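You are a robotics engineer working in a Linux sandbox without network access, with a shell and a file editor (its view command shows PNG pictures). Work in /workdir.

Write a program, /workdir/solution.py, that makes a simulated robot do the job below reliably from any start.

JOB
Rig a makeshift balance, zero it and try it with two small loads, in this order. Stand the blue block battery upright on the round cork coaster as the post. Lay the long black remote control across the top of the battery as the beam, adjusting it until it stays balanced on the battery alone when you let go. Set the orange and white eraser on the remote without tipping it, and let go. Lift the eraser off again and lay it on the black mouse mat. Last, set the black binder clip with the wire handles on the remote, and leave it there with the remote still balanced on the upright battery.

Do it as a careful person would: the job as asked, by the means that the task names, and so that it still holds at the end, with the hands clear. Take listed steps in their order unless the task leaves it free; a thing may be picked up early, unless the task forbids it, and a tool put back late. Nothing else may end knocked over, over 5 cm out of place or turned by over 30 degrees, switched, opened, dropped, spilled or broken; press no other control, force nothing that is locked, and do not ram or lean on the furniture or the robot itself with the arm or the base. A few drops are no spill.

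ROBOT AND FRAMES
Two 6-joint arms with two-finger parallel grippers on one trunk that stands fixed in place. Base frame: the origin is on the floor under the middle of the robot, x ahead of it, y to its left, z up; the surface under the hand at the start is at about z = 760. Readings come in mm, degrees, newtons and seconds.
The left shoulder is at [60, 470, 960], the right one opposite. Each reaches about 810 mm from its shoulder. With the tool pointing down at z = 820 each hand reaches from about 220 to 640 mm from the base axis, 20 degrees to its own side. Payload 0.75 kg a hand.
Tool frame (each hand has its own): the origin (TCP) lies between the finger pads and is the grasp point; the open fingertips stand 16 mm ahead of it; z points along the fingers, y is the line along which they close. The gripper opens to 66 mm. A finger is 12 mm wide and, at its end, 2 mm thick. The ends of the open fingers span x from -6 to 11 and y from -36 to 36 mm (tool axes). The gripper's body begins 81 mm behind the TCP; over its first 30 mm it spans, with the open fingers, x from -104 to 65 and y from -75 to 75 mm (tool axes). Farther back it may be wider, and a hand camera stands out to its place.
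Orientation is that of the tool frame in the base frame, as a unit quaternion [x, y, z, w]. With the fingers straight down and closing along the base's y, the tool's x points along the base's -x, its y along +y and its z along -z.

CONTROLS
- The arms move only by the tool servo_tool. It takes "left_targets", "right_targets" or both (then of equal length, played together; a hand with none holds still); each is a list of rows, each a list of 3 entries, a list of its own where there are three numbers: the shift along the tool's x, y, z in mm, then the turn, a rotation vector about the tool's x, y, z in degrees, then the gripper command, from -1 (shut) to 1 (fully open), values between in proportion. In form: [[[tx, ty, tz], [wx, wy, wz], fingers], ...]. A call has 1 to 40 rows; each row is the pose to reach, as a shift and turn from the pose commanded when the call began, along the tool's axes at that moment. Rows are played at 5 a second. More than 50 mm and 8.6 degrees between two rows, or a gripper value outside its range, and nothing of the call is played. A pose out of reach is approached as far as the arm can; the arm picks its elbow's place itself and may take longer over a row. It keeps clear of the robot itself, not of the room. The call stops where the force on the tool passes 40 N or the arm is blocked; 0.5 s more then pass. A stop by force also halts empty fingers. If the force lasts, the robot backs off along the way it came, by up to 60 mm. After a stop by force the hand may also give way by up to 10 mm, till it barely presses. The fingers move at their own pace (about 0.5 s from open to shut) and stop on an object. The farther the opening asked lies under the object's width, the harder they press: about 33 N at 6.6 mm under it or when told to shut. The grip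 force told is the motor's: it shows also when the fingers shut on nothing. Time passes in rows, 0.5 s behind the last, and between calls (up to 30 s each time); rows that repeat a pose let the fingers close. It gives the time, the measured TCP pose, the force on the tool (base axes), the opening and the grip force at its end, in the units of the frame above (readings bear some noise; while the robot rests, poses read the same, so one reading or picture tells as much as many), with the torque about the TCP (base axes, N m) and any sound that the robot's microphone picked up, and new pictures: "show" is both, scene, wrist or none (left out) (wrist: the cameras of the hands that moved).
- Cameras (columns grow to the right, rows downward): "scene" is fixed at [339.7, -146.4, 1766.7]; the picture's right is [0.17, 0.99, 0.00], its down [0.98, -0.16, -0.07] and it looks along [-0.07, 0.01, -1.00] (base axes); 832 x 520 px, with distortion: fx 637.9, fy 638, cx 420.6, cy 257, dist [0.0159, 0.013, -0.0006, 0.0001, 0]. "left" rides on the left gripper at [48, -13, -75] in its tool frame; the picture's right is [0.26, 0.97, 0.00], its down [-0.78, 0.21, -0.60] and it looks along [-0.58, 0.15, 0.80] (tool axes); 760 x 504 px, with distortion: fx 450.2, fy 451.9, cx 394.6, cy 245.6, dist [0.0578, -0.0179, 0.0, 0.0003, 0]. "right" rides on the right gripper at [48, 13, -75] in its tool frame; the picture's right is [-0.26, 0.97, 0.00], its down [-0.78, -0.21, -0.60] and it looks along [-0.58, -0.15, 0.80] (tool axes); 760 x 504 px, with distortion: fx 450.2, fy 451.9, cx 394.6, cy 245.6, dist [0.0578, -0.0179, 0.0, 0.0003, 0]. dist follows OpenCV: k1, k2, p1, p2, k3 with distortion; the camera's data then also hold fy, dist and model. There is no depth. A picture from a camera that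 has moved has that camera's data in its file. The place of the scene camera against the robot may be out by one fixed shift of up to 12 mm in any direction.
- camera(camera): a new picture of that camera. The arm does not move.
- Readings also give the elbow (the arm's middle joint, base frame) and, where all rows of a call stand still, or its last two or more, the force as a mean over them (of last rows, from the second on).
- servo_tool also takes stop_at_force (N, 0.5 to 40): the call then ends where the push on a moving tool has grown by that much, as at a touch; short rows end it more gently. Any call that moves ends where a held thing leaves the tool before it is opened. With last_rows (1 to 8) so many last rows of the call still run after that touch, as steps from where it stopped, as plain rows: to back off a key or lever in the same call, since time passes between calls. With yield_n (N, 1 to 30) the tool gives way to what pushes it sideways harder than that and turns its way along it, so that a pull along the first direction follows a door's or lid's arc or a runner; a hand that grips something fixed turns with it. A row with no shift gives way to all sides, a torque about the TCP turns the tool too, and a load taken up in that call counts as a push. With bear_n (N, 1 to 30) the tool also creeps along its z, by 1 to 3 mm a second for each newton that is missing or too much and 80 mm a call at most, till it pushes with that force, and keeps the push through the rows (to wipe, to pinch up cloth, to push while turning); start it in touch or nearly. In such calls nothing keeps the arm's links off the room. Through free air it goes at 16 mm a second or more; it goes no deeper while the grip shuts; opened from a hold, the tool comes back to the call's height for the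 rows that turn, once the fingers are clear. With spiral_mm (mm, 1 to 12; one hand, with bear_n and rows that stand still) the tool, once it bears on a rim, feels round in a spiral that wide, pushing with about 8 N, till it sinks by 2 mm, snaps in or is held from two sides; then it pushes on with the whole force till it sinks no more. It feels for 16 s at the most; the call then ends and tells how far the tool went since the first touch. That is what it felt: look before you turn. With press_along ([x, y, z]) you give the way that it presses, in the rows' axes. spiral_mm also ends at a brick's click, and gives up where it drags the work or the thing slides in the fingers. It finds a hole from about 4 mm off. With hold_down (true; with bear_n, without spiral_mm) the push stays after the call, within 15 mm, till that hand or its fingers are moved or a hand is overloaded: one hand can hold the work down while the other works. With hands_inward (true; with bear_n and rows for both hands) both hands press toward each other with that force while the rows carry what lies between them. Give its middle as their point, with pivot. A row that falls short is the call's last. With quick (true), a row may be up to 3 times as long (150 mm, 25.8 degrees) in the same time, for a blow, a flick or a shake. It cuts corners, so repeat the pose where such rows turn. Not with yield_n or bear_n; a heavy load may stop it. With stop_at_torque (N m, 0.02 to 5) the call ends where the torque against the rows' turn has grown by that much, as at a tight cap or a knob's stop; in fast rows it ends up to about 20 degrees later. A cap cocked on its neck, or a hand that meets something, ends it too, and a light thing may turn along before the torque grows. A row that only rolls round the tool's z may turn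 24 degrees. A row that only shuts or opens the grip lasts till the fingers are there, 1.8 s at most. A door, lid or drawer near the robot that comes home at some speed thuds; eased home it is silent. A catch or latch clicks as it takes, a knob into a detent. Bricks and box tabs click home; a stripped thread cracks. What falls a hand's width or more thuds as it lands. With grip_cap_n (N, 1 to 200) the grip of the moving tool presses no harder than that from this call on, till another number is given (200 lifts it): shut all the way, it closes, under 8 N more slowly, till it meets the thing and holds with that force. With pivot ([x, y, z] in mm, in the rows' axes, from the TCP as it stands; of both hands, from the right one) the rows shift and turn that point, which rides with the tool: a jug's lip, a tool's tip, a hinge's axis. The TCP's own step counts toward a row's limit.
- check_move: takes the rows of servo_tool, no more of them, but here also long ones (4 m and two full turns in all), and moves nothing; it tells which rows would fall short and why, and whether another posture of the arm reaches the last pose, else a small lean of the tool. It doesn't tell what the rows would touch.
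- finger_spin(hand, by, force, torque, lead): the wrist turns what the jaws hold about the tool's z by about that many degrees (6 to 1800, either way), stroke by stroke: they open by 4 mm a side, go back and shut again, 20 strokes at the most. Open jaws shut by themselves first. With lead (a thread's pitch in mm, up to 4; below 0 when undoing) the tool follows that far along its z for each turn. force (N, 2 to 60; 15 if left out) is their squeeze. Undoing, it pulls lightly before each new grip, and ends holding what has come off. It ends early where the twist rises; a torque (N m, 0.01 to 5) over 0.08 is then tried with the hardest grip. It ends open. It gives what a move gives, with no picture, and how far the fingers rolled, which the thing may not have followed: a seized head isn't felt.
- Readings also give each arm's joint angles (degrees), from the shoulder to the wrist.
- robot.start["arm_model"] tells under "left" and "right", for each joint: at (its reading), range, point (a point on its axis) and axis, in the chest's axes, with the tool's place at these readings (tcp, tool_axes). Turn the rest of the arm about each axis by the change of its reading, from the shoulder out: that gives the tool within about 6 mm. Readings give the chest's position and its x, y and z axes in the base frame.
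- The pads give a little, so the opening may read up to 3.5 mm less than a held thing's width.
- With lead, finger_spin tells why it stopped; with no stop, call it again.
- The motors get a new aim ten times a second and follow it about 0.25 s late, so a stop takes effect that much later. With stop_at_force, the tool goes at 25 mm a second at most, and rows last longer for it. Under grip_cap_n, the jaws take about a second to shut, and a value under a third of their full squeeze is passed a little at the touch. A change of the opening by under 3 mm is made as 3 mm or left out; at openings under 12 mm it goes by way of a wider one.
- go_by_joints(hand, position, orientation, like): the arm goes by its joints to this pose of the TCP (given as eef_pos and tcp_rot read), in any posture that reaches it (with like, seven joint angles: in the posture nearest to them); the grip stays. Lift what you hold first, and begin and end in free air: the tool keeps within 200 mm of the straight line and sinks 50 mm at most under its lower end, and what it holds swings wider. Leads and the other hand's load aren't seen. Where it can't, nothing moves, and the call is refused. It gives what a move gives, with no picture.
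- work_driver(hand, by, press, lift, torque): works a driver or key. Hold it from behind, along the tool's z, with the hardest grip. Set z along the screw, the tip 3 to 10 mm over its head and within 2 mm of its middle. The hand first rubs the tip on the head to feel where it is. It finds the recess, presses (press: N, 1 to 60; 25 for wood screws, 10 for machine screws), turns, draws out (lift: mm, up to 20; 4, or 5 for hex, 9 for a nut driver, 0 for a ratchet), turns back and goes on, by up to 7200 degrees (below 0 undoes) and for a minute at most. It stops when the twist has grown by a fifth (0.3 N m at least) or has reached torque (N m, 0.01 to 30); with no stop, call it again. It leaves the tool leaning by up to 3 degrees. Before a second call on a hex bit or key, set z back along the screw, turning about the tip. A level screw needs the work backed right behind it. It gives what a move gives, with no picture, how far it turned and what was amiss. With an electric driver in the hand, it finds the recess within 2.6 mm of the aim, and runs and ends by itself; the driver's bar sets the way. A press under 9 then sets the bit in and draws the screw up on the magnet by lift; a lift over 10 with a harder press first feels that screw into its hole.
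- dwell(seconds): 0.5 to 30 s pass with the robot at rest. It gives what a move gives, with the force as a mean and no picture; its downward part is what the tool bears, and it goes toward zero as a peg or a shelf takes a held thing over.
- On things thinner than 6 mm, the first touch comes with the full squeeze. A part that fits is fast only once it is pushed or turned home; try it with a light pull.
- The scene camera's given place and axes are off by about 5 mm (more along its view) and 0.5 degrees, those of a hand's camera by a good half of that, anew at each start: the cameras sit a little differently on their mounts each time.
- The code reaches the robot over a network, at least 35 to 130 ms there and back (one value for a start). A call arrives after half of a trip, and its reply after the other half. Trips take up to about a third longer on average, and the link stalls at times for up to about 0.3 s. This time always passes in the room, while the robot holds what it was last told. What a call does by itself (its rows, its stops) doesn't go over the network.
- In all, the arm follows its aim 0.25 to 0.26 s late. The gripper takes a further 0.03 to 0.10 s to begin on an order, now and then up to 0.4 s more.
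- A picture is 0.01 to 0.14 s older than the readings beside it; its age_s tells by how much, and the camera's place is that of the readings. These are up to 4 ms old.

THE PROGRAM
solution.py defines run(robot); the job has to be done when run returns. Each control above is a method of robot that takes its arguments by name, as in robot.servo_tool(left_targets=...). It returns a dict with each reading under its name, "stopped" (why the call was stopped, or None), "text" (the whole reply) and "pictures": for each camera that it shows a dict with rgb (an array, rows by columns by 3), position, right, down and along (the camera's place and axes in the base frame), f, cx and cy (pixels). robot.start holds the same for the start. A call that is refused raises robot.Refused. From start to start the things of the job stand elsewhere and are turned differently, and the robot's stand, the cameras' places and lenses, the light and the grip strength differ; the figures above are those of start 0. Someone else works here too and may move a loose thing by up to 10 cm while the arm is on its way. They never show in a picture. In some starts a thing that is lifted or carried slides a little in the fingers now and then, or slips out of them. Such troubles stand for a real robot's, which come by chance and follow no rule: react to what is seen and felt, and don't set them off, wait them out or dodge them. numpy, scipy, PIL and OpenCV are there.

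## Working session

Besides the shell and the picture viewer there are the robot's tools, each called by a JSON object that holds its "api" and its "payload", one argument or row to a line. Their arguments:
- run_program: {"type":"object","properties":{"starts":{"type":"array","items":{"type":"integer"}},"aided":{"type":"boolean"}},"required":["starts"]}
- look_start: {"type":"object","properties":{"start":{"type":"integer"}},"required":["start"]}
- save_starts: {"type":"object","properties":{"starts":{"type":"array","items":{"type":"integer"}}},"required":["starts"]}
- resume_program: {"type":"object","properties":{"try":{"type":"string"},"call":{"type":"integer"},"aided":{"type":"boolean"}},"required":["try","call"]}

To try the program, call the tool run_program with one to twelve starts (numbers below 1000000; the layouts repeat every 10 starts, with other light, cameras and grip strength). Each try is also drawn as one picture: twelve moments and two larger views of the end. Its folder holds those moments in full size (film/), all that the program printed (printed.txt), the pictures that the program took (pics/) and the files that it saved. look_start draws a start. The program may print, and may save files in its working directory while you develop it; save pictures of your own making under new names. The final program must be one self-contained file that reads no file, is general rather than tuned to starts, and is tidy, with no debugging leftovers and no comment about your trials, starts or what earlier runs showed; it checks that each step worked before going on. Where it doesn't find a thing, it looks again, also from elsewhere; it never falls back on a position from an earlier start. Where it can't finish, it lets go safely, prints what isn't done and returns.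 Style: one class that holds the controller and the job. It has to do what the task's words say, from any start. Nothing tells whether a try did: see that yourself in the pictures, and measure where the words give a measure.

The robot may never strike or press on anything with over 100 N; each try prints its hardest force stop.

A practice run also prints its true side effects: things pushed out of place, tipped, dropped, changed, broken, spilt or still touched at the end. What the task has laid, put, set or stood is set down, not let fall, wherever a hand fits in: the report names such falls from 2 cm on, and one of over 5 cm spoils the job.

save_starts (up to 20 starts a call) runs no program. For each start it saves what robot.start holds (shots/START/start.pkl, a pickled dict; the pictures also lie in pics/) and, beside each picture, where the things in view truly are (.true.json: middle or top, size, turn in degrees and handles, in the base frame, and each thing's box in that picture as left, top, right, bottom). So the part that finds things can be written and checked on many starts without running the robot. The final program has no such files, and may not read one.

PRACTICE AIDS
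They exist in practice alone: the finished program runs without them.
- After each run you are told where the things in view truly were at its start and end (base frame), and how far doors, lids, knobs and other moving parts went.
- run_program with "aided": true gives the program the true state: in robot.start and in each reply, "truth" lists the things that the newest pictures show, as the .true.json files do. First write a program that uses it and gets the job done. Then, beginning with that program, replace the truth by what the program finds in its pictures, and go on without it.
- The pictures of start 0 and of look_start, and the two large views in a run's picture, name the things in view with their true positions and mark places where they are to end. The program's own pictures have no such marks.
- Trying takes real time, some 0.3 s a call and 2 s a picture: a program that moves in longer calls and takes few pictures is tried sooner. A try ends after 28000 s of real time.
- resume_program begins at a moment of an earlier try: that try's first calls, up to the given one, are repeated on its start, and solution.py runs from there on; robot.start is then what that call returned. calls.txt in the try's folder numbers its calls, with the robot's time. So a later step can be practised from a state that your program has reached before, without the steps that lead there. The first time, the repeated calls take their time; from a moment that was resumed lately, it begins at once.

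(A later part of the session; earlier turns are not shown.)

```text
truly, at the start (base frame, mm): block battery middle [410.0, -130.0, 787.0], turned -90.0 degrees; coaster middle [430.0, -10.0, 766.0], turned -90.0 degrees; remote control middle [285.0, 171.0, 769.0], turned 175.0 degrees; eraser middle [330.0, 0.0, 769.0], turned -90.0 degrees; mouse mat middle [421.0, -93.0, 761.0], turned -91.0 degrees; binder clip middle [330.0, -110.0, 771.0], turned 0.0 degrees; number pad dot key middle [360.0, 116.0, 785.0], slid to -0.0 (shut 0.0, open 4.0); number pad zero key middle [360.0, 145.0, 785.0], slid to -0.0 (shut 0.0, open 4.0); number pad three key middle [379.0, 116.0, 786.0], slid to -0.0 (shut 0.0, open 4.0); number pad enter key middle [370.0, 97.0, 786.0], slid to -0.0 (shut 0.0, open 4.0); number pad two key middle [379.0, 135.0, 786.0], slid to -0.0 (shut 0.0, open 4.0); number pad one key middle [379.0, 154.0, 786.0], slid to -0.0 (shut 0.0, open 4.0); number pad six key middle [398.0, 116.0, 787.0], slid to -0.0 (shut 0.0, open 4.0); number pad five key middle [398.0, 135.0, 787.0], slid to -0.0 (shut 0.0, open 4.0); right key middle [359.0, 178.0, 785.0], slid to -0.0 (shut 0.0, open 4.0); number pad four key middle [398.0, 155.0, 787.0], slid to -0.0 (shut 0.0, open 4.0)
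truly, at the end (base frame, mm): block battery middle [430.0, -10.0, 793.0], turned -49.0 degrees; coaster middle [430.0, -10.0, 766.0], turned -90.0 degrees; remote control middle [429.0, -8.0, 826.0], turned -139.0 degrees; eraser middle [420.0, -138.0, 769.0], turned -179.0 degrees; mouse mat middle [422.0, -92.0, 761.0], turned -91.0 degrees; binder clip middle [439.0, 1.0, 841.0], turned -48.0 degrees; second alt key middle [358.0, 314.0, 785.0], slid to -0.0 (shut 0.0, open 4.0); fn key middle [358.0, 290.0, 785.0], slid to -0.0 (shut 0.0, open 4.0); menu key middle [359.0, 266.0, 785.0], slid to -0.0 (shut 0.0, open 4.0); dot key middle [377.0, 312.0, 786.0], slid to -0.0 (shut 0.0, open 4.0); slash key middle [377.0, 292.0, 786.0], slid to -0.0 (shut 0.0, open 4.0); comma key middle [377.0, 331.0, 786.0], slid to -0.0 (shut 0.0, open 4.0); second ctrl key middle [359.0, 242.0, 785.0], slid to -0.0 (shut 0.0, open 4.0); m key middle [377.0, 350.0, 786.0], slid to -0.0 (shut 0.0, open 4.0); second shift key middle [378.0, 257.0, 786.0], slid to -0.0 (shut 0.0, open 4.0); space key middle [358.0, 385.0, 785.0], slid to -0.0 (shut 0.0, open 4.0)
truly, parts that move: number pad dot key slides from 0 (shut) to 4 (open) mm: -0 at the start, -0 to -0 on the way, -0 at the end; number pad zero key slides from 0 (shut) to 4 (open) mm: -0 at the start, -0 to -0 on the way, -0 at the end; number pad three key slides from 0 (shut) to 4 (open) mm: -0 at the start, -0 to -0 on the way, -0 at the end; number pad enter key slides from 0 (shut) to 4 (open) mm: -0 at the start, -0 to -0 on the way, -0 at the end; number pad two key slides from 0 (shut) to 4 (open) mm: -0 at the start, -0 to -0 on the way, -0 at the end; number pad one key slides from 0 (shut) to 4 (open) mm: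 -0 at the start, -0 to -0 on the way, -0 at the end; number pad six key slides from 0 (shut) to 4 (open) mm: -0 at the start, -0 to -0 on the way, -0 at the end; number pad five key slides from 0 (shut) to 4 (open) mm: -0 at the start, -0 to -0 on the way, -0 at the end
key 313.0
The job is done.
calls 291 pictures 61 real 690 s events 1

start 217: the program ran to its end; ended at 594 s after 279 calls; force stops 0; side effects: none; picture: runs/035_start217/film.png
truly, at the start (base frame, mm): block battery middle [460.0, -130.0, 787.0], turned -90.0 degrees; coaster middle [480.0, -10.0, 766.0], turned -90.0 degrees; remote control middle [330.0, 177.0, 769.0], turned 5.0 degrees; eraser middle [380.0, 0.0, 769.0], turned -90.0 degrees; mouse mat middle [471.0, -93.0, 761.0], turned -91.0 degrees; binder clip middle [380.0, -110.0, 771.0], turned 0.0 degrees; computer glass door middle [599.0, -281.0, 996.0], turned to 0.0 degrees (shut 0.0, open 48.0); number pad dot key middle [410.0, 116.0, 785.0], slid to -0.0 (shut 0.0, open 4.0); number pad enter key middle [420.0, 97.0, 786.0], slid to -0.0 (shut 0.0, open 4.0); number pad zero key middle [410.0, 145.0, 785.0], slid to -0.0 (shut 0.0, open 4.0); number pad three key middle [429.0, 116.0, 786.0], slid to -0.0 (shut 0.0, open 4.0); number pad two key middle [429.0, 135.0, 786.0], slid to -0.0 (shut 0.0, open 4.0); right key middle [409.0, 178.0, 785.0], slid to -0.0 (shut 0.0, open 4.0); number pad one key middle [429.0, 154.0, 786.0], slid to -0.0 (shut 0.0, open 4.0); number pad six key middle [448.0, 116.0, 787.0], slid to -0.0 (shut 0.0, open 4.0); number pad plus key middle [458.0, 97.0, 788.0], slid to -0.0 (shut 0.0, open 4.0)
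truly, at the end (base frame, mm): block battery middle [481.0, -10.0, 793.0], turned -50.0 degrees; coaster middle [480.0, -10.0, 766.0], turned -90.0 degrees; remote control middle [480.0, -9.0, 826.0], turned 40.0 degrees; eraser middle [471.0, -138.0, 769.0], turned -180.0 degrees; mouse mat middle [472.0, -93.0, 761.0], turned -91.0 degrees; binder clip middle [489.0, -1.0, 841.0], turned -50.0 degrees; second alt key middle [408.0, 314.0, 785.0], slid to -0.0 (shut 0.0, open 4.0); fn key middle [408.0, 290.0, 785.0], slid to -0.0 (shut 0.0, open 4.0); menu key middle [409.0, 266.0, 785.0], slid to -0.0 (shut 0.0, open 4.0); second ctrl key middle [409.0, 242.0, 785.0], slid to -0.0 (shut 0.0, open 4.0); space key middle [408.0, 385.0, 785.0], slid to -0.0 (shut 0.0, open 4.0); dot key middle [427.0, 311.0, 786.0], slid to -0.0 (shut 0.0, open 4.0); comma key middle [427.0, 331.0, 786.0], slid to -0.0 (shut 0.0, open 4.0); slash key middle [427.0, 292.0, 786.0], slid to -0.0 (shut 0.0, open 4.0); m key middle [427.0, 350.0, 786.0], slid to -0.0 (shut 0.0, open 4.0); second shift key middle [428.0, 257.0, 786.0], slid to -0.0 (shut 0.0, open 4.0)
truly, parts that move: computer glass door turns from 0 (shut) to 48 (open) degrees: 0 at the start, 0 to 0 on the way, 0 at the end; number pad dot key slides from 0 (shut) to 4 (open) mm: -0 at the start, -0 to -0 on the way, -0 at the end; number pad enter key slides from 0 (shut) to 4 (open) mm: -0 at the start, -0 to -0 on the way, -0 at the end; number pad zero key slides from 0 (shut) to 4 (open) mm: -0 at the start, -0 to -0 on the way, -0 at the end; number pad three key slides from 0 (shut) to 4 (open) mm: -0 at the start, -0 to -0 on the way, -0 at the end; number pad two key slides from 0 (shut) to 4 (open) mm: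 -0 at the start, -0 to -0 on the way, -0 at the end; right key slides from 0 (shut) to 4 (open) mm: -0 at the start, -0 to -0 on the way, -0 at the end; number pad one key slides from 0 (shut) to 4 (open) mm: -0 at the start, -0 to -0 on the way, -0 at the end
key 316.0
The job is done.
calls 280 pictures 61 real 644 s events 0

start 218: the program ran to its end; ended at 612 s after 292 calls; force stops 0; side effects: none; picture: runs/035_start218/film.png
truly, at the start (base frame, mm): block battery middle [460.0, -130.0, 787.0], turned -90.0 degrees; coaster middle [480.0, -10.0, 766.0], turned -90.0 degrees; remote control middle [329.0, 173.0, 769.0], turned -169.0 degrees; eraser middle [380.0, 0.0, 769.0], turned -90.0 degrees; mouse mat middle [471.0, -93.0, 761.0], turned -91.0 degrees; binder clip middle [380.0, -110.0, 771.0], turned 0.0 degrees; number pad enter key middle [420.0, 97.0, 786.0], slid to -0.0 (shut 0.0, open 4.0); number pad three key middle [429.0, 116.0, 786.0], slid to -0.0 (shut 0.0, open 4.0); number pad dot key middle [410.0, 116.0, 785.0], slid to -0.0 (shut 0.0, open 4.0); number pad plus key middle [458.0, 97.0, 788.0], slid to -0.0 (shut 0.0, open 4.0); number pad six key middle [448.0, 116.0, 787.0], slid to -0.0 (shut 0.0, open 4.0); number pad two key middle [429.0, 135.0, 786.0], slid to -0.0 (shut 0.0, open 4.0); number pad nine key middle [467.0, 117.0, 788.0], slid to -0.0 (shut 0.0, open 4.0); number pad five key middle [448.0, 135.0, 787.0], slid to -0.0 (shut 0.0, open 4.0); number pad zero key middle [410.0, 145.0, 785.0], slid to -0.0 (shut 0.0, open 4.0); number pad minus key middle [486.0, 98.0, 790.0], slid to -0.0 (shut 0.0, open 4.0)
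truly, at the end (base frame, mm): block battery middle [481.0, -9.0, 793.0], turned -47.0 degrees; coaster middle [480.0, -10.0, 766.0], turned -90.0 degrees; remote control middle [480.0, -9.0, 826.0], turned -137.0 degrees; eraser middle [472.0, -137.0, 769.0], turned 180.0 degrees; mouse mat middle [472.0, -93.0, 761.0], turned -91.0 degrees; binder clip middle [490.0, 0.0, 841.0], turned -47.0 degrees; second alt key middle [408.0, 314.0, 785.0], slid to -0.0 (shut 0.0, open 4.0); fn key middle [408.0, 290.0, 785.0], slid to -0.0 (shut 0.0, open 4.0); menu key middle [409.0, 266.0, 785.0], slid to -0.0 (shut 0.0, open 4.0); second ctrl key middle [409.0, 242.0, 785.0], slid to -0.0 (shut 0.0, open 4.0); dot key middle [427.0, 311.0, 786.0], slid to -0.0 (shut 0.0, open 4.0); slash key middle [427.0, 292.0, 786.0], slid to -0.0 (shut 0.0, open 4.0); comma key middle [427.0, 331.0, 786.0], slid to -0.0 (shut 0.0, open 4.0); space key middle [408.0, 385.0, 785.0], slid to -0.0 (shut 0.0, open 4.0); second shift key middle [428.0, 257.0, 786.0], slid to -0.0 (shut 0.0, open 4.0); left key middle [409.0, 216.0, 785.0], slid to -0.0 (shut 0.0, open 4.0)
truly, parts that move: number pad enter key slides from 0 (shut) to 4 (open) mm: -0 at the start, -0 to -0 on the way, -0 at the end; number pad three key slides from 0 (shut) to 4 (open) mm: -0 at the start, -0 to -0 on the way, -0 at the end; number pad dot key slides from 0 (shut) to 4 (open) mm: -0 at the start, -0 to -0 on the way, -0 at the end; number pad plus key slides from 0 (shut) to 4 (open) mm: -0 at the start, -0 to -0 on the way, -0 at the end; number pad six key slides from 0 (shut) to 4 (open) mm: -0 at the start, -0 to -0 on the way, -0 at the end; number pad two key slides from 0 (shut) to 4 (open) mm: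 -0 at the start, -0 to -0 on the way, -0 at the end; number pad nine key slides from 0 (shut) to 4 (open) mm: -0 at the start, -0 to -0 on the way, -0 at the end; number pad five key slides from 0 (shut) to 4 (open) mm: -0 at the start, -0 to -0 on the way, -0 at the end
key 370.2
The job is done.
calls 293 pictures 61 real 691 s events 0

start 219: the program ran to its end; ended at 1039 s after 488 calls; force stops 0; side effects: none; picture: runs/035_start219/film.png
truly, at the start (base frame, mm): block battery middle [460.0, -180.0, 787.0], turned -90.0 degrees; coaster middle [480.0, -60.0, 766.0], turned -90.0 degrees; remote control middle [330.0, 121.0, 769.0], turned -10.0 degrees; eraser middle [380.0, -50.0, 769.0], turned -90.0 degrees; mouse mat middle [471.0, -143.0, 761.0], turned -91.0 degrees; binder clip middle [380.0, -160.0, 771.0], turned 0.0 degrees; number pad dot key middle [410.0, 66.0, 785.0], slid to -0.0 (shut 0.0, open 4.0); number pad enter key middle [420.0, 47.0, 786.0], slid to -0.0 (shut 0.0, open 4.0); number pad zero key middle [410.0, 95.0, 785.0], slid to -0.0 (shut 0.0, open 4.0); number pad three key middle [429.0, 66.0, 786.0], slid to -0.0 (shut 0.0, open 4.0); number pad two key middle [429.0, 85.0, 786.0], slid to -0.0 (shut 0.0, open 4.0); right key middle [409.0, 128.0, 785.0], slid to -0.0 (shut 0.0, open 4.0); number pad one key middle [429.0, 104.0, 786.0], slid to -0.0 (shut 0.0, open 4.0); number pad six key middle [448.0, 66.0, 787.0], slid to -0.0 (shut 0.0, open 4.0); number pad five key middle [448.0, 85.0, 787.0], slid to -0.0 (shut 0.0, open 4.0); number pad plus key middle [458.0, 47.0, 788.0], slid to -0.0 (shut 0.0, open 4.0)
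truly, at the end (base frame, mm): block battery middle [481.0, -59.0, 793.0], turned 131.0 degrees; coaster middle [481.0, -60.0, 766.0], turned -90.0 degrees; remote control middle [478.0, -58.0, 826.0], turned 40.0 degrees; eraser middle [472.0, -189.0, 769.0], turned -180.0 degrees; mouse mat middle [472.0, -142.0, 761.0], turned -91.0 degrees; binder clip middle [491.0, -48.0, 841.0], turned -50.0 degrees; space key middle [408.0, 335.0, 785.0], slid to -0.0 (shut 0.0, open 4.0); second alt key middle [408.0, 264.0, 785.0], slid to -0.0 (shut 0.0, open 4.0); n key middle [427.0, 319.0, 786.0], slid to -0.0 (shut 0.0, open 4.0); m key middle [427.0, 300.0, 786.0], slid to -0.0 (shut 0.0, open 4.0); b key middle [427.0, 338.0, 786.0], slid to -0.0 (shut 0.0, open 4.0); fn key middle [408.0, 240.0, 785.0], slid to -0.0 (shut 0.0, open 4.0); comma key middle [427.0, 281.0, 786.0], slid to -0.0 (shut 0.0, open 4.0); v key middle [426.0, 357.0, 786.0], slid to -0.0 (shut 0.0, open 4.0); alt key middle [407.0, 407.0, 785.0], slid to -0.0 (shut 0.0, open 4.0); dot key middle [427.0, 261.0, 786.0], slid to -0.0 (shut 0.0, open 4.0)
truly, parts that move: number pad dot key slides from 0 (shut) to 4 (open) mm: -0 at the start, -0 to -0 on the way, -0 at the end; number pad enter key slides from 0 (shut) to 4 (open) mm: -0 at the start, -0 to -0 on the way, -0 at the end; number pad zero key slides from 0 (shut) to 4 (open) mm: -0 at the start, -0 to -0 on the way, -0 at the end; number pad three key slides from 0 (shut) to 4 (open) mm: -0 at the start, -0 to -0 on the way, -0 at the end; number pad two key slides from 0 (shut) to 4 (open) mm: -0 at the start, -0 to -0 on the way, -0 at the end; right key slides from 0 (shut) to 4 (open) mm: -0 at the start, -0 to -0 on the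 way, -0 at the end; number pad one key slides from 0 (shut) to 4 (open) mm: -0 at the start, -0 to -0 on the way, -0 at the end; number pad six key slides from 0 (shut) to 4 (open) mm: -0 at the start, -0 to -0 on the way, -0 at the end
key 299.3
Setback: stopped in row 13 (right hand): the held thing left the tool; the commanded pose is now the measured one
Setback: stopped in row 10 (right hand): the held thing left the tool; the commanded pose is now the measured one
The job is done.
calls 489 pictures 92 real 1056 s events 21

start 220: the program ran to its end; ended at 677 s after 317 calls; force stops 0; side effects: none; picture: runs/035_start220/film.png
truly, at the start (base frame, mm): block battery middle [410.0, -180.0, 787.0], turned -90.0 degrees; coaster middle [430.0, -60.0, 766.0], turned -90.0 degrees; remote control middle [290.0, 168.0, 769.0], turned 175.0 degrees; eraser middle [330.0, -50.0, 769.0], turned -90.0 degrees; mouse mat middle [421.0, -143.0, 761.0], turned -91.0 degrees; binder clip middle [330.0, -160.0, 771.0], turned 0.0 degrees; number pad dot key middle [360.0, 66.0, 785.0], slid to -0.0 (shut 0.0, open 4.0); number pad enter key middle [370.0, 47.0, 786.0], slid to -0.0 (shut 0.0, open 4.0); number pad three key middle [379.0, 66.0, 786.0], slid to -0.0 (shut 0.0, open 4.0); number pad zero key middle [360.0, 95.0, 785.0], slid to -0.0 (shut 0.0, open 4.0); number pad two key middle [379.0, 85.0, 786.0], slid to -0.0 (shut 0.0, open 4.0); number pad six key middle [398.0, 66.0, 787.0], slid to -0.0 (shut 0.0, open 4.0); number pad one key middle [379.0, 104.0, 786.0], slid to -0.0 (shut 0.0, open 4.0); number pad five key middle [398.0, 85.0, 787.0], slid to -0.0 (shut 0.0, open 4.0); number pad plus key middle [408.0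, 47.0, 788.0], slid to -0.0 (shut 0.0, open 4.0); number pad four key middle [398.0, 105.0, 787.0], slid to -0.0 (shut 0.0, open 4.0)
truly, at the end (base frame, mm): block battery middle [432.0, -58.0, 793.0], turned -56.0 degrees; coaster middle [431.0, -59.0, 766.0], turned -90.0 degrees; remote control middle [432.0, -57.0, 826.0], turned -146.0 degrees; eraser middle [422.0, -187.0, 769.0], turned 180.0 degrees; mouse mat middle [422.0, -142.0, 761.0], turned -91.0 degrees; binder clip middle [444.0, -48.0, 841.0], turned -56.0 degrees; space key middle [358.0, 335.0, 785.0], slid to -0.0 (shut 0.0, open 4.0); second alt key middle [358.0, 264.0, 785.0], slid to -0.0 (shut 0.0, open 4.0); n key middle [377.0, 319.0, 786.0], slid to -0.0 (shut 0.0, open 4.0); m key middle [377.0, 300.0, 786.0], slid to -0.0 (shut 0.0, open 4.0); b key middle [377.0, 338.0, 786.0], slid to -0.0 (shut 0.0, open 4.0); comma key middle [377.0, 281.0, 786.0], slid to -0.0 (shut 0.0, open 4.0); fn key middle [358.0, 240.0, 785.0], slid to -0.0 (shut 0.0, open 4.0); dot key middle [377.0, 262.0, 786.0], slid to -0.0 (shut 0.0, open 4.0); j key middle [396.0, 309.0, 787.0], slid to -0.0 (shut 0.0, open 4.0); h key middle [396.0, 328.0, 787.0], slid to -0.0 (shut 0.0, open 4.0)
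truly, parts that move: number pad dot key slides from 0 (shut) to 4 (open) mm: -0 at the start, -0 to -0 on the way, -0 at the end; number pad enter key slides from 0 (shut) to 4 (open) mm: -0 at the start, -0 to -0 on the way, -0 at the end; number pad three key slides from 0 (shut) to 4 (open) mm: -0 at the start, -0 to -0 on the way, -0 at the end; number pad zero key slides from 0 (shut) to 4 (open) mm: -0 at the start, -0 to -0 on the way, -0 at the end; number pad two key slides from 0 (shut) to 4 (open) mm: -0 at the start, -0 to -0 on the way, -0 at the end; number pad six key slides from 0 (shut) to 4 (open) mm: -0 at the start, -0 to -0 on the way, -0 at the end; number pad one key slides from 0 (shut) to 4 (open) mm: -0 at the start, -0 to -0 on the way, -0 at the end; number pad five key slides from 0 (shut) to 4 (open) mm: -0 at the start, -0 to -0 on the way, -0 at the end
key 340.3
Setback: the remote control is not where it was
The job is done.
calls 318 pictures 66 real 746 s events 1

start 221: the program ran to its end; ended at 674 s after 315 calls; force stops 0; side effects: none; picture: runs/035_start221/film.png
truly, at the start (base frame, mm): block battery middle [410.0, -130.0, 787.0], turned -90.0 degrees; coaster middle [430.0, -10.0, 766.0], turned -90.0 degrees; remote control middle [274.0, 205.0, 769.0], turned 5.0 degrees; eraser middle [330.0, 0.0, 769.0], turned -90.0 degrees; mouse mat middle [422.0, -93.0, 761.0], turned -91.0 degrees; binder clip middle [330.0, -110.0, 771.0], turned 0.0 degrees; computer glass door middle [549.0, -281.0, 996.0], turned to 0.0 degrees (shut 0.0, open 48.0); back thumb button middle [489.0, -157.0, 784.0], slid to -0.0 (shut 0.0, open 1.0); forward thumb button middle [488.0, -141.0, 784.0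], slid to -0.0 (shut 0.0, open 1.0); left mouse button middle [502.0, -119.0, 789.0], slid to -0.0 (shut 0.0, open 1.0); scroll wheel middle [517.0, -118.0, 786.0], turned to -0.0 degrees (shut 0.0, open 360.0); computer mouse middle [520.0, -150.0, 783.0], turned 0.0 degrees; right mouse button middle [532.0, -116.0, 789.0], slid to -0.0 (shut 0.0, open 1.0); monitor power button middle [615.0, -34.0, 945.0], slid to -0.0 (shut 0.0, open 2.0); number pad dot key middle [360.0, 116.0, 785.0], slid to -0.0 (shut 0.0, open 4.0); number pad zero key middle [360.0, 145.0, 785.0], slid to -0.0 (shut 0.0, open 4.0)
truly, at the end (base frame, mm): block battery middle [431.0, -9.0, 793.0], turned -50.0 degrees; coaster middle [430.0, -10.0, 766.0], turned -90.0 degrees; remote control middle [431.0, -9.0, 826.0], turned 40.0 degrees; eraser middle [419.0, -138.0, 769.0], turned 180.0 degrees; mouse mat middle [422.0, -92.0, 761.0], turned -91.0 degrees; binder clip middle [441.0, -1.0, 841.0], turned -50.0 degrees; second alt key middle [358.0, 314.0, 785.0], slid to -0.0 (shut 0.0, open 4.0); fn key middle [358.0, 290.0, 785.0], slid to -0.0 (shut 0.0, open 4.0); menu key middle [359.0, 266.0, 785.0], slid to -0.0 (shut 0.0, open 4.0); dot key middle [377.0, 312.0, 786.0], slid to -0.0 (shut 0.0, open 4.0); slash key middle [377.0, 293.0, 786.0], slid to -0.0 (shut 0.0, open 4.0); comma key middle [377.0, 331.0, 786.0], slid to -0.0 (shut 0.0, open 4.0); second ctrl key middle [359.0, 242.0, 785.0], slid to -0.0 (shut 0.0, open 4.0); second shift key middle [378.0, 257.0, 786.0], slid to -0.0 (shut 0.0, open 4.0); semicolon key middle [396.0, 302.0, 787.0], slid to -0.0 (shut 0.0, open 4.0); l key middle [396.0, 321.0, 787.0], slid to -0.0 (shut 0.0, open 4.0)
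truly, parts that move: computer glass door turns from 0 (shut) to 48 (open) degrees: 0 at the start, 0 to 0 on the way, 0 at the end; back thumb button slides from 0 (shut) to 1 (open) mm: -0 at the start, -0 to -0 on the way, -0 at the end; forward thumb button slides from 0 (shut) to 1 (open) mm: -0 at the start, -0 to -0 on the way, -0 at the end; left mouse button slides from 0 (shut) to 1 (open) mm: -0 at the start, -0 to -0 on the way, -0 at the end; scroll wheel turns from 0 (shut) to 360 (open) degrees: -0 at the start, -0 to -0 on the way, -0 at the end; right mouse button slides from 0 (shut) to 1 (open) mm: -0 at the start, -0 to -0 on the way, -0 at the end; monitor power button slides from 0 (shut) to 2 (open) mm: -0 at the start, -0 to -0 on the way, -0 at the end; number pad dot key slides from 0 (shut) to 4 (open) mm: -0 at the start, -0 to -0 on the way, -0 at the end
key 381.2
Setback: the remote control is not where it was
The job is done.
calls 316 pictures 66 real 749 s events 1
```

```bash
cd /workdir; ls; ls runs | tail -30; wc -l src/*.py; cat runs/035_start215/printed.txt | head -60
```

```text
__pycache__
dev
pics
runs
shots
solution.py
src
start0
030_start178
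030_start179
030_start180
030_start182
030_start183
031_start183
032_start183
033_start183
034_start200
034_start201
034_start202
034_start203
034_start204
034_start205
034_start206
034_start207
034_start208
034_start209
035_start210
035_start211
035_start212
035_start213
035_start214
035_start215
035_start216
035_start217
035_start218
035_start219
035_start220
035_start221
  447 src/p1_helpers.py
   62 src/p1b_const.py
  183 src/p2_ctl.py
  207 src/p3_move.py
  424 src/p4_job.py
 1323 total
key 295.6
Setback: the remote control is not where it was
Setback: stopped in row 6 (left hand): the force on the tool passed its limit at 40 N (the readings are from after the stop); the commanded pose is now the measured one
Setback: stopped in row 7 (left hand): the force on the tool passed its limit at 40 N (the readings are from after the stop); the commanded pose is now the measured one
Setback: stopped in row 4 (left hand): the force on the tool passed its limit at 40 N (the readings are from after the stop); the commanded pose is now the measured one
Setback: something holds the left hand up
Setback: stopped in row 6 (left hand): the force on the tool passed its limit at 40 N (the readings are from after the stop); the commanded pose is now the measured one
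Setback: something holds the left hand up
Not done: balance the remote on the battery; set the eraser on the remote; lay the eraser on the mouse mat; set the binder clip on the remote.
calls 300 pictures 54 real 822 s events 5
```

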